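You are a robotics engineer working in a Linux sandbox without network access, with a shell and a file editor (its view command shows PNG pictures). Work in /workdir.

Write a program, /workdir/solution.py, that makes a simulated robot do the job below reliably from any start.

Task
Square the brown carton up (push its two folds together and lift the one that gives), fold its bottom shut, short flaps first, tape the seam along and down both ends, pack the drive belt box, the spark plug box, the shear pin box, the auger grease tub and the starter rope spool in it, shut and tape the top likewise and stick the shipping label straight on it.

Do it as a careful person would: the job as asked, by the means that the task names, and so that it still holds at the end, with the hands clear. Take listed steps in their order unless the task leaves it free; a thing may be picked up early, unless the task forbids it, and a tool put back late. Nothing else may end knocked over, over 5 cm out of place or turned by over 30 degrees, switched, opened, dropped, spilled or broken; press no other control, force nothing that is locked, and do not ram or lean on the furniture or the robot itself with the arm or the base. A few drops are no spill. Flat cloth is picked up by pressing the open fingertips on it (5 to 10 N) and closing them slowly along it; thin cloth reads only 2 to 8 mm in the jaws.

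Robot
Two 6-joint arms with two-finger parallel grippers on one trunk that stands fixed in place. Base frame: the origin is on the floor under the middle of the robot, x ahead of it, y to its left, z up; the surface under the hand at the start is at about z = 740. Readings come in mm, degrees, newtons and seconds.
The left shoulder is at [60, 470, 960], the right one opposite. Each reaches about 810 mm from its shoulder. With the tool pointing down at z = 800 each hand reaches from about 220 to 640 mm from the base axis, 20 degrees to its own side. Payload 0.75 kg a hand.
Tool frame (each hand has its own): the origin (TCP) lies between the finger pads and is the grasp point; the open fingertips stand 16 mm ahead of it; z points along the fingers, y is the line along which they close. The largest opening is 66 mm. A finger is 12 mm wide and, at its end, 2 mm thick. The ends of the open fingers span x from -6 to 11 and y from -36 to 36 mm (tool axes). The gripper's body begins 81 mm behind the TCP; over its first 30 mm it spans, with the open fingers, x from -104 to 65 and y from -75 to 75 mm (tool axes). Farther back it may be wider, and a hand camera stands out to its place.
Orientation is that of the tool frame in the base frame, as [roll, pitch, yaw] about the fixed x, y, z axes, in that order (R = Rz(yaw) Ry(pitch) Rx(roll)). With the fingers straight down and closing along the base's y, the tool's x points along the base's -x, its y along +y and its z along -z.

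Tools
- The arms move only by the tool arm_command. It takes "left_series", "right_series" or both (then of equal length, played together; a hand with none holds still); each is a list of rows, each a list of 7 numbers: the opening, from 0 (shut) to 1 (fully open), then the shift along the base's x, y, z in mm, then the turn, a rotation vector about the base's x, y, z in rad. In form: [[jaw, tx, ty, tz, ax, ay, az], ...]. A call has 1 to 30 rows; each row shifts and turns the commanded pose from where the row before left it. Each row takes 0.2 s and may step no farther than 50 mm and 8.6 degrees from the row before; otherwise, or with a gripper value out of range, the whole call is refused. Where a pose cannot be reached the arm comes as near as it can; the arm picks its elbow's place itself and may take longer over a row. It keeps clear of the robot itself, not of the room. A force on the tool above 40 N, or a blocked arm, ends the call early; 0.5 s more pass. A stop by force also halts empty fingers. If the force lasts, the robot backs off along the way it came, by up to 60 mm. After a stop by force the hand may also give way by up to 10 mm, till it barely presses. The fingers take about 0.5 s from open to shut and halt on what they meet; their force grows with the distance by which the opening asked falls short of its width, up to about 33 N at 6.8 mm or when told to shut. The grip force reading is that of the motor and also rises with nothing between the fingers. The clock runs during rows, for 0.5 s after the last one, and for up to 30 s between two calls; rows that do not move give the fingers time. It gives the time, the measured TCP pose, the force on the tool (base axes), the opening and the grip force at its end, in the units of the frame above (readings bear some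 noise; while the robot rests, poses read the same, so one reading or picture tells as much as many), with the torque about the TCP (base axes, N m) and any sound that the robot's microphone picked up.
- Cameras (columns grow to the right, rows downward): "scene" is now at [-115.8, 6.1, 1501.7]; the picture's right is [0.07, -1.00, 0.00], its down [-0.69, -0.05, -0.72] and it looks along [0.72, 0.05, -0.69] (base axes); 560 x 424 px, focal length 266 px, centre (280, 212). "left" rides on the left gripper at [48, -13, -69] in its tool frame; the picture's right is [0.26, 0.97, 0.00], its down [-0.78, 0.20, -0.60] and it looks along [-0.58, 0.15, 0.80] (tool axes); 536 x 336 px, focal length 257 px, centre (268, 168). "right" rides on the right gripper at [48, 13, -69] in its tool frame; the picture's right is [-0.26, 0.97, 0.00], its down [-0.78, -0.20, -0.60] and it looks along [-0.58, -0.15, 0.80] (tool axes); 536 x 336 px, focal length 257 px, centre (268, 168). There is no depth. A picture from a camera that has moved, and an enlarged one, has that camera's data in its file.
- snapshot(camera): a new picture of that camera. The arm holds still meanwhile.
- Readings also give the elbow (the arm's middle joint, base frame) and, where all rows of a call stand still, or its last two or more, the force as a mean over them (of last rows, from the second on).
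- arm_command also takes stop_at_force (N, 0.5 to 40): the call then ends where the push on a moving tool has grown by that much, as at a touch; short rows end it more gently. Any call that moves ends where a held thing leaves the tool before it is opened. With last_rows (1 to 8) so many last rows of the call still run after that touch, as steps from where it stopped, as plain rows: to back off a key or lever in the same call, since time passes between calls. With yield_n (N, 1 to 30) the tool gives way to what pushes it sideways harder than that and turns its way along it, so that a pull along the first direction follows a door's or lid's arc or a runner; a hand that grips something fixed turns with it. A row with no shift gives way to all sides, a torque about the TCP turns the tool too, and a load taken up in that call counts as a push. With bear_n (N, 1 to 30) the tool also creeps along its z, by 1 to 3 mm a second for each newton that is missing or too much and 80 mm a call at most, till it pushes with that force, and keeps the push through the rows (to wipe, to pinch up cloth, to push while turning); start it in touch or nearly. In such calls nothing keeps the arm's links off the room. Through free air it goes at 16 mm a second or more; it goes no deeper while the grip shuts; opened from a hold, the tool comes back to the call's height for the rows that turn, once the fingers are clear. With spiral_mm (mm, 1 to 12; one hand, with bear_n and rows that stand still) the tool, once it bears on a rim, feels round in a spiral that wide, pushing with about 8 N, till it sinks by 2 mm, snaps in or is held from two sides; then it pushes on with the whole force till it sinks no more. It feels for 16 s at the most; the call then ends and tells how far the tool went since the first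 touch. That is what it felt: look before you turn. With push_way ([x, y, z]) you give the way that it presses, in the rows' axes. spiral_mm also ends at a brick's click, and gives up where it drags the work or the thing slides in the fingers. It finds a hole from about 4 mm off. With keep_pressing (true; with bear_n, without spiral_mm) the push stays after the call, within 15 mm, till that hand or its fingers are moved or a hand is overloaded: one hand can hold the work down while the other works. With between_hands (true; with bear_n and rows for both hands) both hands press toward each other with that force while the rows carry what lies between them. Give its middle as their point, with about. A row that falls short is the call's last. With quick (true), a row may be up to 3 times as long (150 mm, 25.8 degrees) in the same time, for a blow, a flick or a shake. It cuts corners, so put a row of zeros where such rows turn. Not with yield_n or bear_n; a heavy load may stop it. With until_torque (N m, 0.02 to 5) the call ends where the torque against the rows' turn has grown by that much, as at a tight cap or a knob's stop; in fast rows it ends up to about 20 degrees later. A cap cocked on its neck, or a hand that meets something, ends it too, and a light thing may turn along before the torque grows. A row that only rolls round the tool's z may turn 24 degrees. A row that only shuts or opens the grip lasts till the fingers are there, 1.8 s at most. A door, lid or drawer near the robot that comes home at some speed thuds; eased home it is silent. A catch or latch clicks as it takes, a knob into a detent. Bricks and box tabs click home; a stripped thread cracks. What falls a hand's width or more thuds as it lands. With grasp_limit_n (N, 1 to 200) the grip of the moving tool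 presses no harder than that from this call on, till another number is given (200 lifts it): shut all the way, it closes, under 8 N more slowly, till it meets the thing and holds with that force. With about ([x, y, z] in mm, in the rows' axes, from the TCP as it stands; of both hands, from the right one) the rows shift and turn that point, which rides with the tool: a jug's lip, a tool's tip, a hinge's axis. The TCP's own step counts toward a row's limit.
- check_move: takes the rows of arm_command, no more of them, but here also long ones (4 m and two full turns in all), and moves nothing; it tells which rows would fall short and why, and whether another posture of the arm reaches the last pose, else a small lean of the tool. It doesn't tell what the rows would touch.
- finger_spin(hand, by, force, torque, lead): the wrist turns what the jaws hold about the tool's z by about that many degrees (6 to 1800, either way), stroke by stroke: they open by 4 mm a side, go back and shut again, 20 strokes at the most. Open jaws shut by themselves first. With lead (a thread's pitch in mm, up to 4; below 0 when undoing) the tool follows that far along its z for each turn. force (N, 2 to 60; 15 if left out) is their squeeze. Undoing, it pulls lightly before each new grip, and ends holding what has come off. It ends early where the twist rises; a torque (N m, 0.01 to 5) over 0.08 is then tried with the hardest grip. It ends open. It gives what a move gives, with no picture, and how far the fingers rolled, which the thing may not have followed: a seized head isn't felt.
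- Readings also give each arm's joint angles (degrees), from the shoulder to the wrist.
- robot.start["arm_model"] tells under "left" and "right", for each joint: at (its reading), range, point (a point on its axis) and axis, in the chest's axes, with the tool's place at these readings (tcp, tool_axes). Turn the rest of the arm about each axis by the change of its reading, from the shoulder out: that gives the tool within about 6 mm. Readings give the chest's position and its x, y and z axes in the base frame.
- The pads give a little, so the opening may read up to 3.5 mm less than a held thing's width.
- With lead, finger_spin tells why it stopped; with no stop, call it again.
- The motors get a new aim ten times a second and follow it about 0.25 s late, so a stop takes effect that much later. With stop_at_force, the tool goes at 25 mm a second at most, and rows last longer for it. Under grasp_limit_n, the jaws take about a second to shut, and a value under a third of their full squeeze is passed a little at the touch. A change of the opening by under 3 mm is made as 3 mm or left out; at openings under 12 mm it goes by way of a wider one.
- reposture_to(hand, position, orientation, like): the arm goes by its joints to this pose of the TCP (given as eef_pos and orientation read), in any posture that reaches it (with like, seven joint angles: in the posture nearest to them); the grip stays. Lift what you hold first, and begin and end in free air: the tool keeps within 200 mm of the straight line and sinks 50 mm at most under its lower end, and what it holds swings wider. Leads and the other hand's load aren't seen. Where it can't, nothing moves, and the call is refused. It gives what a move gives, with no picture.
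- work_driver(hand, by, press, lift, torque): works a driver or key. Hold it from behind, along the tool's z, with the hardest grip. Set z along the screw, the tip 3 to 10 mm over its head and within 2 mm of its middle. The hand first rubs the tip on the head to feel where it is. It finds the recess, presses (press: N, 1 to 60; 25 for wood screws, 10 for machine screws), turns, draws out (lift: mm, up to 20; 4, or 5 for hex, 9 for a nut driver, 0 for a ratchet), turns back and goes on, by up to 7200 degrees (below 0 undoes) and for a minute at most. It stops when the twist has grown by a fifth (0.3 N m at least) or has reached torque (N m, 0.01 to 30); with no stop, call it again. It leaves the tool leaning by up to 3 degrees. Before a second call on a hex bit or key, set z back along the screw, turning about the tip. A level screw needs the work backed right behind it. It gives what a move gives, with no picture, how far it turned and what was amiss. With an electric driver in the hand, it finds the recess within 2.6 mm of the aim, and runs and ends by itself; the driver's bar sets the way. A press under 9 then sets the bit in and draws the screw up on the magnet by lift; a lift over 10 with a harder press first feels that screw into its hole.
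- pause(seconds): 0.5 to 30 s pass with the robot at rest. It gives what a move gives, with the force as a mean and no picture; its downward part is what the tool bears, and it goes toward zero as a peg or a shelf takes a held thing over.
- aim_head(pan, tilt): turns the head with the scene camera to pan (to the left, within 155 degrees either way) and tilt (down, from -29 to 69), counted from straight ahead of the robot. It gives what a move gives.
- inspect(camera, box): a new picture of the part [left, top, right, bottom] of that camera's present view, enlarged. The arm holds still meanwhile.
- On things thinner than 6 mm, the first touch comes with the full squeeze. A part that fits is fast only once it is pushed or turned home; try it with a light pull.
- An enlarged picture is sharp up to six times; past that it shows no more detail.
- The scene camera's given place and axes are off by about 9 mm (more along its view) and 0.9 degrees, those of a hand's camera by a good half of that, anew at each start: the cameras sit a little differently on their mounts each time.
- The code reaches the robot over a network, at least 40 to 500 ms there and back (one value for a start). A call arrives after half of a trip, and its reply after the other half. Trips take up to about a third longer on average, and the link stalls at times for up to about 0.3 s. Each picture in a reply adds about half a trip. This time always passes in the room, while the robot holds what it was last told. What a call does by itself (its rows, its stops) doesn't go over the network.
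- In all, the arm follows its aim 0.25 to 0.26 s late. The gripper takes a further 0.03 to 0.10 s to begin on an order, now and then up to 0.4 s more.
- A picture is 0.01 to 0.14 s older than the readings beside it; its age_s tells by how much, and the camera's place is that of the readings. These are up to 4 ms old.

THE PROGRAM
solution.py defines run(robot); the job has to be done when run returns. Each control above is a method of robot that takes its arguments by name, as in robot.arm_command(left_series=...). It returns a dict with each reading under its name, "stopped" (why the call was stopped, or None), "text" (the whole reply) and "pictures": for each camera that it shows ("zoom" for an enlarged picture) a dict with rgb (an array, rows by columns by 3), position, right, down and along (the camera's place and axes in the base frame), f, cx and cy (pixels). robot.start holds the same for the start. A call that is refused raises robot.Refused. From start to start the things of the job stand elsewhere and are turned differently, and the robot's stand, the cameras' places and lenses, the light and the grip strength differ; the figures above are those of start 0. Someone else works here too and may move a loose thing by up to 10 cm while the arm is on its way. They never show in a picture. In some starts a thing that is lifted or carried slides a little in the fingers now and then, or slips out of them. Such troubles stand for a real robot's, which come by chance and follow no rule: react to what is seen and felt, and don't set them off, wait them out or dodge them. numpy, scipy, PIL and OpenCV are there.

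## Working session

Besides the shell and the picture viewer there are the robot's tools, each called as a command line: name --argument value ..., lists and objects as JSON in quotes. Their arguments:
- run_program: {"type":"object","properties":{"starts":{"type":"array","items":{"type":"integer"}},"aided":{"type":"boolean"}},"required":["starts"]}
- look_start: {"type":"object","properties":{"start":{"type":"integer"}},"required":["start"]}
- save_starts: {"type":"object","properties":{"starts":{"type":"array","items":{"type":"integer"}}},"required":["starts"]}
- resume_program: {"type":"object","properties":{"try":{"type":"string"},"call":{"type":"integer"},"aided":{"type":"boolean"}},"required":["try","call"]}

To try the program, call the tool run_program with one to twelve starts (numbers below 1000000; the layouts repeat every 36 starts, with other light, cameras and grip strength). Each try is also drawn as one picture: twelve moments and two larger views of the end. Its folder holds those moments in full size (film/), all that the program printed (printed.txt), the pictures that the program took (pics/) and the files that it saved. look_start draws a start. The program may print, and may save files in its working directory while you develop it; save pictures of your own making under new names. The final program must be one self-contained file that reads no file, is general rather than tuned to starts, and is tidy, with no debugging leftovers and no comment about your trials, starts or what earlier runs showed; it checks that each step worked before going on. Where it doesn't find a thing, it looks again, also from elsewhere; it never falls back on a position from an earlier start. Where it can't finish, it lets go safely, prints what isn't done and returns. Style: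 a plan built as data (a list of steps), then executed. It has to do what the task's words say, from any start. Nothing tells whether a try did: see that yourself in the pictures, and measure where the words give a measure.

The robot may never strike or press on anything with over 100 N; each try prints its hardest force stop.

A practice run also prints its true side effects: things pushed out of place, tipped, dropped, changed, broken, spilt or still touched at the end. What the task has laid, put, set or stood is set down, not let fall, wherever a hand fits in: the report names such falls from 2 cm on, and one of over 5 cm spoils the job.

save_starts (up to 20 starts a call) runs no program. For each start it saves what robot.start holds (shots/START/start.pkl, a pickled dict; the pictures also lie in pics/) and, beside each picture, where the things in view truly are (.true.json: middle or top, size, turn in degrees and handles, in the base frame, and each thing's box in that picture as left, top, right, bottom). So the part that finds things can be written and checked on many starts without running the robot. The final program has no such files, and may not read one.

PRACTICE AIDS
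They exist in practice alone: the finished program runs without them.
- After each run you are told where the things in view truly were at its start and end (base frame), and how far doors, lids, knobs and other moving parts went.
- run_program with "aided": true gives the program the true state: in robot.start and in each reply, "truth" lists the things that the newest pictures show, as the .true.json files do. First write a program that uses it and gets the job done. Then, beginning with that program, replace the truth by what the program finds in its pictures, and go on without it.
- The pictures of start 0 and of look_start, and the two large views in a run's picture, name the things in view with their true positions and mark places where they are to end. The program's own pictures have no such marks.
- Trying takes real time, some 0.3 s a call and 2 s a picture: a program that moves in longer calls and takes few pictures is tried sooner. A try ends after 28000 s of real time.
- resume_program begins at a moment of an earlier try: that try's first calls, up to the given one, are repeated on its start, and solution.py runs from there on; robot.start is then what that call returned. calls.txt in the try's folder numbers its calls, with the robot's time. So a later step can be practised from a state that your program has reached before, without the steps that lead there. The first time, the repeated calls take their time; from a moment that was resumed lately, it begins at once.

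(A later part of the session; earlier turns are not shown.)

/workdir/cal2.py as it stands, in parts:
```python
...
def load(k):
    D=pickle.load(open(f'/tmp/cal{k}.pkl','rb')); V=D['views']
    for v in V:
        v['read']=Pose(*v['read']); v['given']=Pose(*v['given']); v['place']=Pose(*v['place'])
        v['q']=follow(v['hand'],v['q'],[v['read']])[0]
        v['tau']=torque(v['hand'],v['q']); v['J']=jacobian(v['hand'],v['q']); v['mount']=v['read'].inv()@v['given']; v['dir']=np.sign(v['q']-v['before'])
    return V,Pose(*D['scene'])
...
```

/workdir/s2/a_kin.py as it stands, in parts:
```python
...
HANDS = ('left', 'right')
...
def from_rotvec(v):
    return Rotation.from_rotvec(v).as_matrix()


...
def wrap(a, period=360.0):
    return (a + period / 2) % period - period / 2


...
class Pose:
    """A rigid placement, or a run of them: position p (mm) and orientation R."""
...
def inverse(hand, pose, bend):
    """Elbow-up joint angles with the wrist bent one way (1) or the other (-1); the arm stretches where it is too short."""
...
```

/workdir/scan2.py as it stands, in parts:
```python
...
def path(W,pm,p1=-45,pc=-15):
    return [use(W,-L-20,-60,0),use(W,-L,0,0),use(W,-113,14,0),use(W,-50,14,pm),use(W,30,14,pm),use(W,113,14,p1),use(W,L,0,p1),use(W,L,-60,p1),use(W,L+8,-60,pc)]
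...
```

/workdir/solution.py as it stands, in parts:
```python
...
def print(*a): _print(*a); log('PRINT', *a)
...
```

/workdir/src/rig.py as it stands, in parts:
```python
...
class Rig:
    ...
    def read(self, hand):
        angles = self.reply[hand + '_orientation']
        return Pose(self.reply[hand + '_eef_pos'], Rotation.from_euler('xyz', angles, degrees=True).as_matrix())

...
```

run_program --starts '[0,1,2,3,4,5]' --aided true

```text
start 0: the program ran to its end; ended at 9 s after 13 calls; force stops 0; side effects: none; picture: runs/078_start0/film.png
truly, at the start (base frame, mm): brown carton middle [420.0, 70.0, 742.0], turned -90.0 degrees; drive belt box middle [434.0, 257.0, 753.0], turned -105.0 degrees; brown carton inside top [375.0, 70.0, 818.0], turned -90.0 degrees; spark plug box middle [329.0, 259.0, 752.0], turned 2.0 degrees; shear pin box middle [340.0, 403.0, 754.0], turned -39.0 degrees; auger grease tub middle [611.0, 201.0, 758.0], turned -91.0 degrees; starter rope spool middle [482.0, 389.0, 755.0], turned 95.0 degrees; shipping label middle [565.0, -275.0, 815.0], turned -90.0 degrees; brown carton back bottom flap middle [331.0, -80.0, 751.0], turned to 0.0 degrees (shut 90.0, open 0.0); brown carton back wall middle [420.0, -80.0, 751.0], turned to 178.0 degrees (shut 90.0, open 0.0); brown carton front bottom flap middle [331.0, 70.0, 742.0], turned to 0.0 degrees (shut 90.0, open 0.0); brown carton left bottom flap middle [335.0, 105.0, 748.0], turned to 0.0 degrees (shut 90.0, open 0.0); brown carton left wall middle [420.0, 105.0, 748.0], turned to 2.0 degrees (shut 90.0, open 0.0); brown carton back top flap middle [509.0, -80.0, 751.0], turned to 0.0 degrees (shut 90.0, open 0.0); brown carton front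 top flap middle [509.0, 70.0, 742.0], turned to 0.0 degrees (shut 90.0, open 0.0); brown carton left top flap middle [505.0, 105.0, 748.0], turned to 0.0 degrees (shut 90.0, open 0.0)
truly, at the end (base frame, mm): brown carton middle [420.0, 70.0, 742.0], turned -90.0 degrees; drive belt box middle [434.0, 257.0, 753.0], turned -105.0 degrees; brown carton inside top [375.0, 70.0, 818.0], turned -90.0 degrees; spark plug box middle [329.0, 259.0, 752.0], turned 2.0 degrees; shear pin box middle [340.0, 403.0, 754.0], turned -39.0 degrees; auger grease tub middle [611.0, 201.0, 758.0], turned -91.0 degrees; starter rope spool middle [482.0, 389.0, 755.0], turned 95.0 degrees; shipping label middle [565.0, -275.0, 815.0], turned -90.0 degrees; red tape gun middle [424.0, -416.0, 769.0], turned 10.0 degrees; label feeder middle [591.0, -275.0, 777.0], turned -90.0 degrees
truly, parts that move: brown carton back bottom flap turns from 90 (shut) to 0 (open) degrees: 0 at the start, 0 to 0 on the way, 0 at the end; brown carton back wall turns from 90 (shut) to 0 (open) degrees: 178 at the start, 178 to 178 on the way, 178 at the end; brown carton front bottom flap turns from 90 (shut) to 0 (open) degrees: 0 at the start, 0 to 0 on the way, 0 at the end; brown carton left bottom flap turns from 90 (shut) to 0 (open) degrees: 0 at the start, 0 to 0 on the way, 0 at the end; brown carton left wall turns from 90 (shut) to 0 (open) degrees: 2 at the start, 2 to 2 on the way, 2 at the end; brown carton back top flap turns from 90 (shut) to 0 (open) degrees: 0 at the start, 0 to 0 on the way, 0 at the end; brown carton front top flap turns from 90 (shut) to 0 (open) degrees: 0 at the start, 0 to 0 on the way, 0 at the end; brown carton left top flap turns from 90 (shut) to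 0 (open) degrees: 0 at the start, 0 to 0 on the way, 0 at the end
wall 1165 1178 1195 6.0 vm 2

start 1: the program ran to its end; ended at 9 s after 13 calls; force stops 0; side effects: none; picture: runs/078_start1/film.png
truly, at the start (base frame, mm): brown carton middle [420.0, -30.0, 742.0], turned -90.0 degrees; drive belt box middle [629.0, 228.0, 753.0], turned 94.0 degrees; brown carton inside top [375.0, -30.0, 818.0], turned -90.0 degrees; spark plug box middle [302.0, 290.0, 752.0], turned 116.0 degrees; shear pin box middle [448.0, 153.0, 754.0], turned 47.0 degrees; auger grease tub middle [603.0, 82.0, 758.0], turned -11.0 degrees; starter rope spool middle [474.0, 320.0, 755.0], turned 6.0 degrees; shipping label middle [565.0, -375.0, 815.0], turned -90.0 degrees; brown carton back bottom flap middle [331.0, -180.0, 751.0], turned to 0.0 degrees (shut 90.0, open 0.0); brown carton front bottom flap middle [331.0, -30.0, 742.0], turned to 0.0 degrees (shut 90.0, open 0.0); brown carton left bottom flap middle [335.0, 5.0, 748.0], turned to 0.0 degrees (shut 90.0, open 0.0); brown carton back wall middle [420.0, -180.0, 751.0], turned to 178.0 degrees (shut 90.0, open 0.0); brown carton left wall middle [420.0, 5.0, 748.0], turned to 2.0 degrees (shut 90.0, open 0.0); brown carton back top flap middle [509.0, -180.0, 751.0], turned to 0.0 degrees (shut 90.0, open 0.0); brown carton front top flap middle [509.0, -30.0, 742.0], turned to 0.0 degrees (shut 90.0, open 0.0); brown carton left top flap middle [505.0, 5.0, 748.0], turned to 0.0 degrees (shut 90.0, open 0.0)
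truly, at the end (base frame, mm): brown carton middle [420.0, -30.0, 742.0], turned -90.0 degrees; drive belt box middle [629.0, 228.0, 753.0], turned 94.0 degrees; brown carton inside top [375.0, -30.0, 818.0], turned -90.0 degrees; spark plug box middle [302.0, 290.0, 752.0], turned 116.0 degrees; shear pin box middle [448.0, 153.0, 754.0], turned 47.0 degrees; auger grease tub middle [603.0, 82.0, 758.0], turned -11.0 degrees; starter rope spool middle [474.0, 320.0, 755.0], turned 6.0 degrees; shipping label middle [565.0, -375.0, 815.0], turned -90.0 degrees; red tape gun middle [424.0, -516.0, 769.0], turned 10.0 degrees; label feeder middle [591.0, -375.0, 777.0], turned -90.0 degrees; brown carton right wall middle [420.0, -215.0, 744.0], turned to 2.0 degrees (shut 90.0, open 0.0); brown carton back bottom flap middle [331.0, -180.0, 751.0], turned to 0.0 degrees (shut 90.0, open 0.0); brown carton back wall middle [420.0, -180.0, 751.0], turned to 178.0 degrees (shut 90.0, open 0.0); brown carton back top flap middle [509.0, -180.0, 751.0], turned to 0.0 degrees (shut 90.0, open 0.0)
truly, parts that move: brown carton back bottom flap turns from 90 (shut) to 0 (open) degrees: 0 at the start, 0 to 0 on the way, 0 at the end; brown carton front bottom flap turns from 90 (shut) to 0 (open) degrees: 0 at the start, 0 to 0 on the way, 0 at the end; brown carton left bottom flap turns from 90 (shut) to 0 (open) degrees: 0 at the start, 0 to 0 on the way, 0 at the end; brown carton back wall turns from 90 (shut) to 0 (open) degrees: 178 at the start, 178 to 178 on the way, 178 at the end; brown carton left wall turns from 90 (shut) to 0 (open) degrees: 2 at the start, 2 to 2 on the way, 2 at the end; brown carton back top flap turns from 90 (shut) to 0 (open) degrees: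 0 at the start, 0 to 0 on the way, 0 at the end; brown carton front top flap turns from 90 (shut) to 0 (open) degrees: 0 at the start, 0 to 0 on the way, 0 at the end; brown carton left top flap turns from 90 (shut) to 0 (open) degrees: 0 at the start, 0 to 0 on the way, 0 at the end
wall 1103 1117 1136 6.3 vm 2

start 2: the program ran to its end; ended at 7 s after 13 calls; force stops 0; side effects: none; picture: runs/078_start2/film.png
truly, at the start (base frame, mm): drive belt box middle [479.0, 335.0, 753.0], turned 58.0 degrees; brown carton inside top [239.0, 85.0, 818.0], turned -89.0 degrees; spark plug box middle [261.0, 391.0, 752.0], turned 124.0 degrees; shear pin box middle [369.0, 271.0, 754.0], turned 32.0 degrees; auger grease tub middle [611.0, 334.0, 758.0], turned -3.0 degrees; starter rope spool middle [494.0, 72.0, 755.0], turned -51.0 degrees; shipping label middle [514.0, -250.0, 815.0], turned -78.0 degrees; brown carton back wall middle [286.0, -65.0, 751.0], turned to 178.0 degrees (shut 90.0, open 0.0); brown carton back top flap middle [375.0, -63.0, 751.0], turned to 0.0 degrees (shut 90.0, open 0.0); brown carton back bottom flap middle [197.0, -66.0, 751.0], turned to 0.0 degrees (shut 90.0, open 0.0); brown carton left wall middle [283.0, 120.0, 748.0], turned to 2.0 degrees (shut 90.0, open 0.0); brown carton front top flap middle [373.0, 87.0, 742.0], turned to 0.0 degrees (shut 90.0, open 0.0); brown carton left top flap middle [368.0, 122.0, 748.0], turned to 0.0 degrees (shut 90.0, open 0.0); brown carton left bottom flap middle [198.0, 119.0, 748.0], turned to 0.0 degrees (shut 90.0, open 0.0); label feeder middle [539.0, -244.0, 777.0], turned -78.0 degrees; leaflet middle [758.0, 136.0, 873.0], turned -92.0 degrees
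truly, at the end (base frame, mm): drive belt box middle [479.0, 335.0, 753.0], turned 58.0 degrees; brown carton inside top [239.0, 85.0, 818.0], turned -89.0 degrees; spark plug box middle [261.0, 391.0, 752.0], turned 124.0 degrees; shear pin box middle [369.0, 271.0, 754.0], turned 32.0 degrees; auger grease tub middle [611.0, 334.0, 758.0], turned -3.0 degrees; starter rope spool middle [494.0, 72.0, 755.0], turned -51.0 degrees; shipping label middle [514.0, -250.0, 815.0], turned -78.0 degrees; red tape gun middle [499.0, -438.0, 769.0], turned 16.0 degrees; label feeder middle [539.0, -244.0, 777.0], turned -78.0 degrees; brown carton left top flap middle [368.0, 122.0, 748.0], turned to 0.0 degrees (shut 90.0, open 0.0); brown carton left wall middle [283.0, 120.0, 748.0], turned to 2.0 degrees (shut 90.0, open 0.0)
truly, parts that move: brown carton back wall turns from 90 (shut) to 0 (open) degrees: 178 at the start, 178 to 178 on the way, 178 at the end; brown carton back top flap turns from 90 (shut) to 0 (open) degrees: 0 at the start, 0 to 0 on the way, 0 at the end; brown carton back bottom flap turns from 90 (shut) to 0 (open) degrees: 0 at the start, 0 to 0 on the way, 0 at the end; brown carton left wall turns from 90 (shut) to 0 (open) degrees: 2 at the start, 2 to 2 on the way, 2 at the end; brown carton front top flap turns from 90 (shut) to 0 (open) degrees: 0 at the start, 0 to 0 on the way, 0 at the end; brown carton left top flap turns from 90 (shut) to 0 (open) degrees: 0 at the start, 0 to 0 on the way, 0 at the end; brown carton left bottom flap turns from 90 (shut) to 0 (open) degrees: 0 at the start, 0 to 0 on the way, 0 at the end
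wall 1171 1184 1198 5.5 vm 2

start 3: the program ran to its end; ended at 8 s after 13 calls; force stops 0; side effects: none; picture: runs/078_start3/film.png
truly, at the start (base frame, mm): drive belt box middle [306.0, 386.0, 753.0], turned 144.0 degrees; brown carton inside top [338.0, 1.0, 818.0], turned -78.0 degrees; spark plug box middle [317.0, 224.0, 752.0], turned -9.0 degrees; shear pin box middle [594.0, 245.0, 754.0], turned 140.0 degrees; auger grease tub middle [424.0, 194.0, 758.0], turned -105.0 degrees; starter rope spool middle [443.0, 292.0, 755.0], turned -46.0 degrees; shipping label middle [451.0, -316.0, 815.0], turned -80.0 degrees; brown carton front bottom flap middle [295.0, -9.0, 742.0], turned to 0.0 degrees (shut 90.0, open 0.0); brown carton left wall middle [374.0, 45.0, 748.0], turned to 2.0 degrees (shut 90.0, open 0.0); brown carton left bottom flap middle [291.0, 26.0, 748.0], turned to 0.0 degrees (shut 90.0, open 0.0); brown carton back wall middle [414.0, -136.0, 751.0], turned to 178.0 degrees (shut 90.0, open 0.0); brown carton back bottom flap middle [327.0, -155.0, 751.0], turned to 0.0 degrees (shut 90.0, open 0.0); brown carton front top flap middle [469.0, 29.0, 742.0], turned to 0.0 degrees (shut 90.0, open 0.0); brown carton left top flap middle [457.0, 63.0, 748.0], turned to 0.0 degrees (shut 90.0, open 0.0); brown carton back top flap middle [501.0, -117.0, 751.0], turned to 0.0 degrees (shut 90.0, open 0.0); label feeder middle [477.0, -311.0, 777.0], turned -80.0 degrees
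truly, at the end (base frame, mm): drive belt box middle [306.0, 386.0, 753.0], turned 144.0 degrees; brown carton inside top [338.0, 1.0, 818.0], turned -78.0 degrees; spark plug box middle [317.0, 224.0, 752.0], turned -9.0 degrees; shear pin box middle [594.0, 245.0, 754.0], turned 140.0 degrees; auger grease tub middle [424.0, 194.0, 758.0], turned -105.0 degrees; starter rope spool middle [443.0, 292.0, 755.0], turned -46.0 degrees; shipping label middle [451.0, -316.0, 815.0], turned -80.0 degrees; red tape gun middle [378.0, -494.0, 769.0], turned -6.0 degrees; label feeder middle [477.0, -311.0, 777.0], turned -80.0 degrees; brown carton right wall middle [421.0, -171.0, 744.0], turned to 2.0 degrees (shut 90.0, open 0.0); brown carton back bottom flap middle [327.0, -155.0, 751.0], turned to 0.0 degrees (shut 90.0, open 0.0); brown carton back wall middle [414.0, -136.0, 751.0], turned to 178.0 degrees (shut 90.0, open 0.0)
truly, parts that move: brown carton front bottom flap turns from 90 (shut) to 0 (open) degrees: 0 at the start, 0 to 0 on the way, 0 at the end; brown carton left wall turns from 90 (shut) to 0 (open) degrees: 2 at the start, 2 to 2 on the way, 2 at the end; brown carton left bottom flap turns from 90 (shut) to 0 (open) degrees: 0 at the start, 0 to 0 on the way, 0 at the end; brown carton back wall turns from 90 (shut) to 0 (open) degrees: 178 at the start, 178 to 178 on the way, 178 at the end; brown carton back bottom flap turns from 90 (shut) to 0 (open) degrees: 0 at the start, 0 to 0 on the way, 0 at the end; brown carton front top flap turns from 90 (shut) to 0 (open) degrees: 0 at the start, 0 to 0 on the way, 0 at the end; brown carton left top flap turns from 90 (shut) to 0 (open) degrees: 0 at the start, 0 to 0 on the way, 0 at the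 end; brown carton back top flap turns from 90 (shut) to 0 (open) degrees: 0 at the start, 0 to 0 on the way, 0 at the end
wall 1102 1118 1134 6.5 vm 2

start 4: the program ran to its end; ended at 7 s after 13 calls; force stops 0; side effects: none; picture: runs/078_start4/film.png
truly, at the start (base frame, mm): drive belt box middle [598.0, 80.0, 753.0], turned 106.0 degrees; brown carton inside top [260.0, -76.0, 818.0], turned -90.0 degrees; spark plug box middle [296.0, 106.0, 752.0], turned 86.0 degrees; shear pin box middle [365.0, 388.0, 754.0], turned 153.0 degrees; auger grease tub middle [277.0, 198.0, 758.0], turned -98.0 degrees; starter rope spool middle [487.0, 181.0, 755.0], turned -157.0 degrees; shipping label middle [609.0, -373.0, 815.0], turned -105.0 degrees; brown carton left wall middle [304.0, -41.0, 748.0], turned to 2.0 degrees (shut 90.0, open 0.0); brown carton front top flap middle [393.0, -76.0, 742.0], turned to 0.0 degrees (shut 90.0, open 0.0); brown carton left top flap middle [389.0, -41.0, 748.0], turned to 0.0 degrees (shut 90.0, open 0.0); brown carton back wall middle [305.0, -226.0, 751.0], turned to 178.0 degrees (shut 90.0, open 0.0); brown carton back top flap middle [394.0, -226.0, 751.0], turned to 0.0 degrees (shut 90.0, open 0.0); brown carton left bottom flap middle [219.0, -41.0, 748.0], turned to 0.0 degrees (shut 90.0, open 0.0); brown carton back bottom flap middle [216.0, -226.0, 751.0], turned to 0.0 degrees (shut 90.0, open 0.0); red tape gun middle [374.0, -477.0, 769.0], turned 1.0 degrees
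truly, at the end (base frame, mm): drive belt box middle [598.0, 80.0, 753.0], turned 106.0 degrees; brown carton inside top [260.0, -76.0, 818.0], turned -90.0 degrees; spark plug box middle [296.0, 106.0, 752.0], turned 86.0 degrees; shear pin box middle [365.0, 388.0, 754.0], turned 153.0 degrees; auger grease tub middle [277.0, 198.0, 758.0], turned -98.0 degrees; starter rope spool middle [487.0, 181.0, 755.0], turned -157.0 degrees; shipping label middle [609.0, -373.0, 815.0], turned -105.0 degrees; red tape gun middle [374.0, -477.0, 769.0], turned 1.0 degrees; brown carton right top flap middle [390.0, -261.0, 744.0], turned to -0.0 degrees (shut 90.0, open 0.0); brown carton back top flap middle [394.0, -226.0, 751.0], turned to 0.0 degrees (shut 90.0, open 0.0); brown carton back wall middle [305.0, -226.0, 751.0], turned to 178.0 degrees (shut 90.0, open 0.0); brown carton back bottom flap middle [216.0, -226.0, 751.0], turned to 0.0 degrees (shut 90.0, open 0.0); label feeder middle [634.0, -380.0, 777.0], turned -105.0 degrees
truly, parts that move: brown carton left wall turns from 90 (shut) to 0 (open) degrees: 2 at the start, 2 to 2 on the way, 2 at the end; brown carton front top flap turns from 90 (shut) to 0 (open) degrees: 0 at the start, 0 to 0 on the way, 0 at the end; brown carton left top flap turns from 90 (shut) to 0 (open) degrees: 0 at the start, 0 to 0 on the way, 0 at the end; brown carton back wall turns from 90 (shut) to 0 (open) degrees: 178 at the start, 178 to 178 on the way, 178 at the end; brown carton back top flap turns from 90 (shut) to 0 (open) degrees: 0 at the start, 0 to 0 on the way, 0 at the end; brown carton left bottom flap turns from 90 (shut) to 0 (open) degrees: 0 at the start, 0 to 0 on the way, 0 at the end; brown carton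 back bottom flap turns from 90 (shut) to 0 (open) degrees: 0 at the start, 0 to 0 on the way, 0 at the end; brown carton right top flap turns from 90 (shut) to 0 (open) degrees: -0 at the start, -0 to -0 on the way, -0 at the end
wall 1102 1117 1132 6.3 vm 2

start 5: the program ran to its end; ended at 10 s after 13 calls; force stops 0; side effects: none; picture: runs/078_start5/film.png
truly, at the start (base frame, mm): brown carton middle [368.0, -36.0, 742.0], turned -94.0 degrees; drive belt box middle [346.0, 362.0, 753.0], turned 57.0 degrees; brown carton inside top [323.0, -33.0, 818.0], turned -94.0 degrees; spark plug box middle [328.0, 210.0, 752.0], turned -131.0 degrees; shear pin box middle [417.0, 136.0, 754.0], turned 81.0 degrees; auger grease tub middle [587.0, 110.0, 758.0], turned -40.0 degrees; starter rope spool middle [230.0, 234.0, 755.0], turned -158.0 degrees; shipping label middle [436.0, -360.0, 815.0], turned -99.0 degrees; brown carton left wall middle [370.0, -1.0, 748.0], turned to 2.0 degrees (shut 90.0, open 0.0); brown carton left bottom flap middle [285.0, 4.0, 748.0], turned to 0.0 degrees (shut 90.0, open 0.0); brown carton left top flap middle [455.0, -6.0, 748.0], turned to 0.0 degrees (shut 90.0, open 0.0); brown carton back bottom flap middle [270.0, -180.0, 751.0], turned to 0.0 degrees (shut 90.0, open 0.0); brown carton front bottom flap middle [279.0, -31.0, 742.0], turned to 0.0 degrees (shut 90.0, open 0.0); brown carton back wall middle [358.0, -186.0, 751.0], turned to 178.0 degrees (shut 90.0, open 0.0); brown carton front top flap middle [456.0, -42.0, 742.0], turned to 0.0 degrees (shut 90.0, open 0.0); brown carton back top flap middle [447.0, -191.0, 751.0], turned to 0.0 degrees (shut 90.0, open 0.0)
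truly, at the end (base frame, mm): brown carton middle [368.0, -36.0, 742.0], turned -94.0 degrees; drive belt box middle [346.0, 362.0, 753.0], turned 57.0 degrees; brown carton inside top [323.0, -33.0, 818.0], turned -94.0 degrees; spark plug box middle [328.0, 210.0, 752.0], turned -131.0 degrees; shear pin box middle [417.0, 136.0, 754.0], turned 81.0 degrees; auger grease tub middle [587.0, 110.0, 758.0], turned -40.0 degrees; starter rope spool middle [230.0, 234.0, 755.0], turned -158.0 degrees; shipping label middle [436.0, -360.0, 815.0], turned -99.0 degrees; label feeder middle [461.0, -364.0, 777.0], turned -99.0 degrees; red tape gun middle [465.0, -557.0, 769.0], turned 0.0 degrees; brown carton back wall middle [358.0, -186.0, 751.0], turned to 178.0 degrees (shut 90.0, open 0.0); brown carton back top flap middle [447.0, -191.0, 751.0], turned to 0.0 degrees (shut 90.0, open 0.0); brown carton back bottom flap middle [270.0, -180.0, 751.0], turned to 0.0 degrees (shut 90.0, open 0.0)
truly, parts that move: brown carton left wall turns from 90 (shut) to 0 (open) degrees: 2 at the start, 2 to 2 on the way, 2 at the end; brown carton left bottom flap turns from 90 (shut) to 0 (open) degrees: 0 at the start, 0 to 0 on the way, 0 at the end; brown carton left top flap turns from 90 (shut) to 0 (open) degrees: 0 at the start, 0 to 0 on the way, 0 at the end; brown carton back bottom flap turns from 90 (shut) to 0 (open) degrees: 0 at the start, 0 to 0 on the way, 0 at the end; brown carton front bottom flap turns from 90 (shut) to 0 (open) degrees: 0 at the start, 0 to 0 on the way, 0 at the end; brown carton back wall turns from 90 (shut) to 0 (open) degrees: 178 at the start, 178 to 178 on the way, 178 at the end; brown carton front top flap turns from 90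 (shut) to 0 (open) degrees: 0 at the start, 0 to 0 on the way, 0 at the end; brown carton back top flap turns from 90 (shut) to 0 (open) degrees: 0 at the start, 0 to 0 on the way, 0 at the end
wall 1096 1113 1133 6.4 vm 2
```

```bash
sed -n '13,42p' /tmp/top.log
```

```text
1798370966
%Cpu(s):  0.0 us,  2.4 sy,  0.0 ni, 97.6 id,  0.0 wa,  0.0 hi,  0.0 si,  0.0 st 
    1 root      10 -10   66504  13724   9900 S   0.0   0.3   1:12.99 process_a+
    2 root      20   0       0      0      0 S   0.0   0.0   0:00.00 kthreadd
    3 root      20   0       0      0      0 S   0.0   0.0   0:00.00 pool_work+
    4 root       0 -20       0      0      0 I   0.0   0.0   0:00.00 kworker/R+
1798370971
%Cpu(s):  0.0 us,  2.4 sy,  0.0 ni, 97.6 id,  0.0 wa,  0.0 hi,  0.0 si,  0.0 st 
    1 root      10 -10   66504  13724   9900 S   0.0   0.3   1:13.01 process_a+
    2 root      20   0       0      0      0 S   0.0   0.0   0:00.00 kthreadd
    3 root      20   0       0      0      0 S   0.0   0.0   0:00.00 pool_work+
    4 root       0 -20       0      0      0 I   0.0   0.0   0:00.00 kworker/R+
1798370977
%Cpu(s):  0.0 us,  2.4 sy,  0.0 ni, 97.6 id,  0.0 wa,  0.0 hi,  0.0 si,  0.0 st 
    1 root      10 -10   66504  13724   9900 S   0.0   0.3   1:13.02 process_a+
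    2 root      20   0       0      0      0 S   0.0   0.0   0:00.00 kthreadd
    3 root      20   0       0      0      0 S   0.0   0.0   0:00.00 pool_work+
    4 root       0 -20       0      0      0 I   0.0   0.0   0:00.00 kworker/R+
1798370982
%Cpu(s):  2.4 us,  2.4 sy,  0.0 ni, 95.1 id,  0.0 wa,  0.0 hi,  0.0 si,  0.0 st 
 7606 root      20   0       0      0      0 I   4.9   0.0   0:31.09 kdamond.0
    1 root      10 -10   66504  13724   9900 S   0.0   0.3   1:13.02 process_a+
    2 root      20   0       0      0      0 S   0.0   0.0   0:00.00 kthreadd
    3 root      20   0       0      0      0 S   0.0   0.0   0:00.00 pool_work+
1798370987
%Cpu(s):  0.0 us,  0.0 sy,  0.0 ni,100.0 id,  0.0 wa,  0.0 hi,  0.0 si,  0.0 st 
    1 root      10 -10   66504  13724   9900 S   0.0   0.3   1:13.03 process_a+
    2 root      20   0       0      0      0 S   0.0   0.0   0:00.00 kthreadd
    3 root      20   0       0      0      0 S   0.0   0.0   0:00.00 pool_work+
    4 root       0 -20       0      0      0 I   0.0   0.0   0:00.00 kworker/R+
```

```bash
cd /workdir; mkdir -p truth; for k in 0 1 2 3 4 5; do cp runs/078_start$k/T.pkl truth/$k.pkl; done; ls runs/077*/ ; sed -n '60,64p' runs/077*/calls.txt | cut -c1-400; cat fr.py | head -50
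```

```text
calls.txt
film
film.png
hist.pkl
log.txt
looks.pkl
pics
printed.txt
solution.py
states.pkl
60 88.3 s snapshot
61 91.8 s arm_command
62 92.6 s arm_command
63 93.4 s arm_command
64 93.5 s snapshot
import sys,glob,pickle; sys.path.insert(0,'src')
from kin import *
np.set_printoptions(precision=2,suppress=True,linewidth=200,floatmode='fixed')
for d in sorted(glob.glob('runs/011*')):
  H=pickle.load(open(d+'/hist.pkl','rb'))
  for h in HANDS:
    qm=np.array([np.delete(x['r'][h+'_joint angles'],2) for x in H])
    # increments as the robot would see them: row deltas applied near the measured pose
    dc=[]
    for i in range(1,len(H)):
        a,b=Pose(*H[i-1]['cmd'][h]),Pose(*H[i]['cmd'][h]); m=forward(h,qm[i-1])[0]
        dc.append(follow(h,qm[i],[Pose(m.p+b.p-a.p,b.R@a.R.T@m.R)])[0]-qm[i-1])
    dc=np.array(dc); dm=np.diff(qm,axis=0); small=np.abs(dc).max(1)<12
    best=[]
    for j in range(6):
        o=[]
        for dl in np.arange(0,2,.05):
            s=0; r=[]
            for i in range(len(dc)):
                s2=np.clip(s+dc[i,j],-dl,dl); r.append(dm[i,j]-(dc[i,j]-(s2-s))); s=s2
            r=np.array(r); o.append((r[small][1:].std(),dl,r[~small][1:].std()))
        best.append((*min(o),o[0][0]))
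    print(d,h); print(np.array(best).T)
```

```bash
cd /workdir; cat > rep.py <<'E'
"""replays a run's own program on its recorded replies, to get the commands"""
import sys,glob,pickle,os,zlib,base64,numpy as np
d=os.path.abspath(glob.glob(f'runs/{sys.argv[1]}*')[0]); src=open(d+'/solution.py').read()
H=pickle.load(open(d+'/hist.pkl','rb')); S=pickle.load(open(d+'/states.pkl','rb')); t0=sorted(S)[1]; n0=S[t0][1]
pics=pickle.load(open('shots/0/start.pkl','rb'))['pictures']; pics['zoom']=pics['scene']
g={'__name__':'s','STATES':base64.b64encode(zlib.compress(open(d+'/states.pkl','rb').read()))}; exec(src,g)
class R:
    class Refused(Exception): pass
    def __init__(s):
        s.i=n0; s.start={}; s.calls=[]
        for n,_,_,r in H[:n0]: s.start.update(r)
    def __getattr__(s,name):
        def f(**k):
            n,nm,tag,r=H[s.i]; assert nm==name,(n,nm,name); s.i+=1; s.calls.append((n,name,tag,k,r)); return dict(r,text='',pictures=pics)
        return f
r=R(); os.makedirs('/tmp/rep',exist_ok=True); os.chdir('/tmp/rep'); start=dict(r.start); g['run'](r); print(len(r.calls))
pickle.dump((start,r.calls),open('/tmp/rep/calls.pkl','wb'))
E
OMP_NUM_THREADS=1 python3 rep.py 077; cat > fr2.py <<'E'
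import pickle,numpy as np
exec(open('s2/a_kin.py').read()); np.set_printoptions(precision=2,suppress=True,linewidth=200,floatmode='fixed')
start,C=pickle.load(open('/tmp/rep/calls.pkl','rb'))
def P(r,h): return Pose(r[h+'_eef_pos'],Rotation.from_euler('xyz',r[h+'_orientation'],degrees=True).as_matrix())
def Q(r,h): return np.delete(r[h+'_joint angles'],2)
for h in HANDS:
    last=start; print(h)
    for n,name,tag,k,r in C:
        if h+'_series' in k:
            q=Q(last,h); p=P(last,h); qs=[inverse(h,p,np.sign(q[4]))]
            for row in k[h+'_series']: p=Pose(p.p+row[1:4],from_rotvec(row[4:])@p.R); qs.append(inverse(h,p,np.sign(q[4])))
            qs=np.array(qs); qm=inverse(h,P(r,h),np.sign(q[4]))
            if n<131 or n>165: print(n,len(qs)-1,'q',qm[:3].round(0),'dc',wrap(qs[-1]-qs[0])[:3],'last',wrap(qs[-1]-qs[-2])[:3],'miss',wrap(qm-qs[-1]))
        if h+'_eef_pos' in r: last=r
E
python3 fr2.py | head -75
```

```text
Trouble as I fold the short bottom flaps: the hands cannot get there.
Trouble as I fold the short bottom flaps: the hands cannot get there.
NOT DONE fold the short bottom flaps
134
left
61 11 q [22.00 53.00 50.00] dc [ 17.40  68.26 -59.37] last [ 1.57  6.12 -5.48] miss [ 0.01 -0.94  2.21 -0.68 -0.81  0.10]
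62 1 q [22.00 53.00 50.00] dc [ 0.00 -3.26  1.14] last [ 0.00 -3.26  1.14] miss [ 0.11  2.93 -1.19 -0.49 -0.06  0.21]
63 1 q [22.00 52.00 50.00] dc [-0.45 -1.19  0.68] last [-0.45 -1.19  0.68] miss [ 0.34  0.35 -0.62  0.14  0.22  0.41]
66 2 q [22.00 53.00 55.00] dc [0.02 4.62 2.47] last [0.01 1.46 1.09] miss [-0.11 -3.74  2.02  0.14 -0.65 -0.11]
67 1 q [22.00 54.00 54.00] dc [ 0.42  1.69 -2.39] last [ 0.42  1.69 -2.39] miss [-0.27 -0.22  1.22 -0.05 -0.75 -0.05]
68 3 q [22.00 57.00 54.00] dc [-0.40  3.31  0.94] last [-0.12  1.17 -0.26] miss [ 0.34 -0.13 -0.27  0.34  0.28  0.27]
69 4 q [22.00 57.00 54.00] dc [0.00 0.00 0.00] last [0.00 0.00 0.00] miss [ 0.01  0.16  0.01 -0.16 -0.03  0.07]
70 4 q [22.00 54.00 50.00] dc [ 0.02 -6.15 -3.29] last [ 0.01 -0.94 -0.95] miss [-0.01  3.24 -0.64 -0.14  0.18 -0.47]
71 9 q [ -9.00  20.00 107.00] dc [-30.82 -32.26  58.57] last [-3.42 -3.55  6.42] miss [-0.61 -1.81 -1.93  3.66  3.35 -2.80]
72 1 q [ -9.00  21.00 108.00] dc [0.79 3.45 0.71] last [0.79 3.45 0.71] miss [-0.43 -2.42  0.45  0.36 -0.09 -0.33]
73 1 q [ -9.00  22.00 108.00] dc [ 0.09  0.53 -1.13] last [ 0.09  0.53 -1.13] miss [ 0.01  0.02  0.94 -0.15 -0.49  0.02]
74 3 q [ -9.00  28.00 109.00] dc [-0.09  5.73  1.96] last [-0.03  2.00  0.26] miss [ 0.15 -0.02 -0.96 -0.31  0.49  0.22]
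75 4 q [ -9.00  30.00 109.00] dc [-0.33  2.13  0.25] last [0.00 0.00 0.00] miss [ 0.22  0.13 -0.03  0.45  0.29 -0.03]
76 4 q [ -9.00  30.00 109.00] dc [0.00 0.00 0.00] last [0.00 0.00 0.00] miss [-0.17  0.07 -0.02 -0.01 -0.06 -0.27]
77 5 q [ -8.00  22.00 107.00] dc [ 0.56 -9.65 -2.50] last [ 0.04 -1.46 -0.52] miss [-0.10  2.01  0.63 -0.33 -0.47  0.13]
78 7 q [  6.00 -15.00 109.00] dc [ 15.05 -37.78   4.09] last [ 2.16 -5.40  0.44] miss [-0.82  0.62 -2.76  0.20  0.47 -0.58]
81 24 q [40.00 48.00 62.00] dc [ 34.48  62.51 -46.29] last [ 1.43  2.54 -1.90] miss [-0.09  0.31 -0.80  1.53  2.61 -0.91]
82 1 q [40.00 47.00 63.00] dc [ 0.25 -3.46  2.00] last [ 0.25 -3.46  2.00] miss [-0.11  2.46 -0.68  0.16 -0.26 -0.65]
83 1 q [40.00 46.00 63.00] dc [ 0.11 -0.68  0.10] last [ 0.11 -0.68  0.10] miss [-0.04  0.07 -0.02  0.07 -0.32 -0.32]
86 2 q [41.00 49.00 66.00] dc [0.17 5.21 1.67] last [0.08 1.74 0.73] miss [-0.04 -3.12  1.02 -0.32 -0.13  0.24]
87 1 q [41.00 50.00 65.00] dc [ 0.05  1.11 -1.45] last [ 0.05  1.11 -1.45] miss [ 0.04 -0.08  0.98 -0.16 -0.55  0.41]
88 3 q [40.00 55.00 62.00] dc [-1.27  5.16 -3.43] last [-0.31  1.77 -1.27] miss [ 0.48 -0.02  0.11 -0.00  0.54  0.06]
89 4 q [40.00 55.00 62.00] dc [0.00 0.00 0.00] last [0.00 0.00 0.00] miss [-0.10  0.16 -0.29  0.19 -0.22 -0.25]
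90 4 q [40.00 51.00 60.00] dc [-0.03 -6.99 -1.39] last [-0.01 -1.17 -0.56] miss [ 0.01  2.79 -0.05 -0.17 -0.19  0.23]
91 24 q [ 6.00 47.00 64.00] dc [-34.90  -7.93  13.15] last [-1.42 -0.33  0.49] miss [ 1.65  4.10 -9.17 -2.11 10.67  1.76]
92 1 q [ 5.00 44.00 70.00] dc [-1.13 -3.04  6.33] last [-1.13 -3.04  6.33] miss [-0.14 -0.07 -0.16  0.27  0.72  0.40]
93 4 q [ 5.00 47.00 73.00] dc [0.47 6.46 0.89] last [0.03 1.22 0.09] miss [-0.34 -3.41  2.00  0.31 -1.34 -0.20]
94 5 q [ 5.00 50.00 72.00] dc [-0.03  3.00 -2.34] last [0.00 0.00 0.00] miss [ 0.15 -0.06  0.81 -0.26 -0.25 -0.10]
95 4 q [ 5.00 50.00 71.00] dc [0.00 0.00 0.00] last [0.00 0.00 0.00] miss [-0.00  0.12 -0.21  0.00 -0.11  0.00]
96 5 q [ 5.00 45.00 70.00] dc [-0.42 -7.71 -1.41] last [-0.02 -1.07 -0.47] miss [ 0.14  2.56 -0.31  0.28 -0.01  0.08]
97 8 q [  7.00 -14.00 107.00] dc [  1.86 -59.95  41.78] last [ 0.21 -7.48  5.05] miss [-0.42  1.17 -4.00 -0.31  1.65 -0.19]
100 27 q [50.00 47.00 69.00] dc [ 43.72  61.36 -38.06] last [ 1.59  2.22 -1.40] miss [-0.09 -0.29 -0.59  3.63  3.15 -2.88]
101 1 q [51.00 47.00 68.00] dc [ 0.16 -2.51  0.79] last [ 0.16 -2.51  0.79] miss [ 0.16  2.74 -1.22  0.17  0.55 -0.78]
102 1 q [50.00 47.00 68.00] dc [-0.50 -0.95  0.61] last [-0.50 -0.95  0.61] miss [ 0.38  0.31 -0.60  0.09  0.24  0.11]
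105 2 q [50.00 49.00 71.00] dc [0.47 5.43 1.73] last [0.07 1.84 0.76] miss [-0.45 -3.22  1.21 -0.32 -0.39  0.09]
106 1 q [50.00 50.00 71.00] dc [ 0.11  1.21 -1.66] last [ 0.11  1.21 -1.66] miss [-0.08 -0.33  1.56 -0.42 -0.84  0.51]
107 1 q [51.00 50.00 70.00] dc [ 0.07  0.33 -0.81] last [ 0.07  0.33 -0.81] miss [ 0.01  0.26 -0.37  0.23  0.06  0.08]
108 3 q [49.00 56.00 64.00] dc [-1.50  6.24 -6.63] last [-0.38  2.13 -2.36] miss [ 0.30 -0.33  0.64 -0.59 -0.13  0.56]
109 4 q [49.00 56.00 63.00] dc [0.00 0.00 0.00] last [0.00 0.00 0.00] miss [-0.09  0.30 -0.74  0.65  0.33 -0.69]
110 4 q [50.00 52.00 63.00] dc [ 0.47 -7.42 -0.36] last [ 0.03 -1.29 -0.72] miss [-0.18  2.98 -0.27  0.05 -0.06 -0.17]
111 30 q [ -7.00  22.00 100.00] dc [-59.37 -31.40  43.81] last [-2.14 -0.85  1.55] miss [ 2.51  1.02 -6.28 -0.95 10.57  2.39]
112 4 q [-12.00  26.00 105.00] dc [-4.61  7.65  4.05] last [-0.01  3.82  0.27] miss [ 0.01 -2.92  0.92 -0.20 -0.12  0.34]
113 1 q [-13.00  27.00 108.00] dc [-1.16  0.54  2.95] last [-1.16  0.54  2.95] miss [ 0.21  0.29 -0.36  0.10  0.65  0.42]
114 3 q [-13.00  33.00 109.00] dc [-0.19  5.99  0.64] last [-0.07  2.07  0.08] miss [ 0.01 -0.07  0.16 -0.25 -0.17 -0.06]
115 4 q [-13.00  35.00 108.00] dc [-0.01  2.43 -1.29] last [0.00 0.00 0.00] miss [-0.06 -0.34  1.01  0.21 -0.30 -0.26]
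116 4 q [-13.00  36.00 108.00] dc [0.00 0.00 0.00] last [0.00 0.00 0.00] miss [-0.06  0.53 -0.46  0.07  0.03 -0.07]
117 5 q [-13.00  27.00 108.00] dc [  0.46 -10.52  -0.11] last [ 0.02 -1.64 -0.57] miss [-0.27  2.03 -0.05 -0.19 -0.22  0.07]
118 7 q [  6.00 -14.00 109.00] dc [ 19.68 -42.72   3.35] last [ 2.82 -6.09  0.31] miss [-0.63  1.31 -1.77  0.08 -0.28 -0.35]
120 13 q [52.00 31.00 98.00] dc [ 44.60  47.16 -12.89] last [ 3.44  3.47 -0.89] miss [ 0.84 -1.67  1.66 -2.78 -0.17  2.85]
122 1 q [51.00 31.00 98.00] dc [-0.89 -1.21 -0.47] last [-0.89 -1.21 -0.47] miss [ 0.16  1.20  0.30  0.62 -0.34 -0.40]
124 4 q [51.00 36.00 98.00] dc [0.53 5.92 0.75] last [ 0.05  1.25 -0.19] miss [-0.23 -1.65 -0.22 -0.08 -0.03  0.21]
125 4 q [51.00 36.00 98.00] dc [-0.01  1.37  0.91] last [0.00 0.00 0.00] miss [ 0.04 -1.09 -0.69  0.63 -0.93 -0.38]
126 10 q [ 47.00  32.00 108.00] dc [-5.03 -6.27  9.19] last [-0.50 -0.48  0.90] miss [ 0.66  1.89 -0.11 -0.57  0.30  0.54]
127 4 q [ 46.00  27.00 107.00] dc [-0.00 -6.53 -2.07] last [ 0.00 -1.27 -0.25] miss [-0.60  1.51  1.23  0.12  0.34 -0.84]
128 11 q [  7.00 -14.00 108.00] dc [-39.75 -42.23   5.07] last [-3.63 -3.84  0.37] miss [ 0.21  1.33 -3.77  2.15  1.30 -0.58]
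170 14 q [49.00 45.00 33.00] dc [ 42.22  58.43 -73.99] last [ 3.03  3.84 -4.84] miss [ 0.28  1.01 -2.02 -1.50  1.66  1.16]
172 1 q [49.00 44.00 33.00] dc [-0.58 -3.20 -0.44] last [-0.58 -3.20 -0.44] miss [ 0.35  2.12  0.21 -0.12 -0.08  0.12]
173 1 q [49.00 44.00 32.00] dc [-0.00 -0.48  0.97] last [-0.00 -0.48  0.97] miss [-0.05  0.45 -1.29 -0.10  0.69  0.57]
175 19 q [43.00 45.00 28.00] dc [-5.17  2.68 -4.31] last [ 0.03  1.38 -4.60] miss [-0.35 -1.98 -0.27  0.28  0.35 -0.37]
176 12 q [  5.00 -14.00 107.00] dc [-38.13 -60.20  80.94] last [-3.19 -4.88  6.73] miss [-0.23  1.71 -2.21  1.34  2.46 -0.54]
179 30 q [66.00  6.00 91.00] dc [ 61.31  19.29 -14.66] last [ 1.99  0.57 -0.45] miss [-0.27  0.40 -1.17  0.83  3.31 -0.18]
180 1 q [68.00  6.00 91.00] dc [ 2.15  0.61 -0.49] last [ 2.15  0.61 -0.49] miss [-0.22  0.07 -0.14  0.32  0.04 -0.34]
182 1 q [68.00  5.00 91.00] dc [ 0.01 -3.37  1.87] last [ 0.01 -3.37  1.87] miss [-0.05  2.17 -1.15  0.03  0.38 -0.63]
184 30 q [66.00 20.00 79.00] dc [ -1.89  14.71 -14.15] last [ 0.04 -0.76 -1.00] miss [-0.02  0.02  1.97  0.08 -1.07  0.05]
185 3 q [66.00 18.00 75.00] dc [ 0.13 -2.11 -3.30] last [ 0.04 -0.64 -1.20] miss [ 0.02  0.29 -0.58 -0.04  0.02  0.07]
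187 30 q [  8.00 -12.00 105.00] dc [-58.46 -32.41  36.07] last [-1.86 -1.07  1.15] miss [ 0.55  2.72 -5.93 -0.81  7.21  0.16]
188 1 q [  7.00 -13.00 106.00] dc [-2.09 -1.03  1.15] last [-2.09 -1.03  1.15] miss [ 0.40  0.31 -0.22 -0.42  0.22  0.33]
191 1 q [  7.00 -15.00 109.00] dc [ 0.46 -1.75  3.51] last [ 0.46 -1.75  3.51] miss [-0.27 -0.05 -0.17  0.03  0.58  0.30]
right
121 12 q [ 49.00  30.00 101.00] dc [44.07 45.06 -6.96] last [ 3.66  3.57 -0.46] miss [ 0.01 -0.69  1.44 -1.10 -0.52  0.89]
122 1 q [ 49.00  30.00 101.00] dc [ 0.21 -2.93 -0.11] last [ 0.21 -2.93 -0.11] miss [ 0.10  2.30 -0.22  0.05 -0.27  0.14]
124 4 q [ 49.00  34.00 102.00] dc [-0.44  6.64  1.24] last [-0.02  1.22  0.06] miss [ 0.36 -2.63 -0.21 -0.28  0.46  0.38]
125 4 q [ 49.00  34.00 102.00] dc [-0.00  1.34  0.74] last [0.00 0.00 0.00] miss [-0.07 -1.19 -0.33  0.87 -1.15 -0.33]
126 10 q [52.00 39.00 91.00] dc [  4.31   6.36 -12.00] last [ 0.37  0.62 -1.18] miss [-1.05 -0.91  0.85 -0.09  1.06 -0.63]
```

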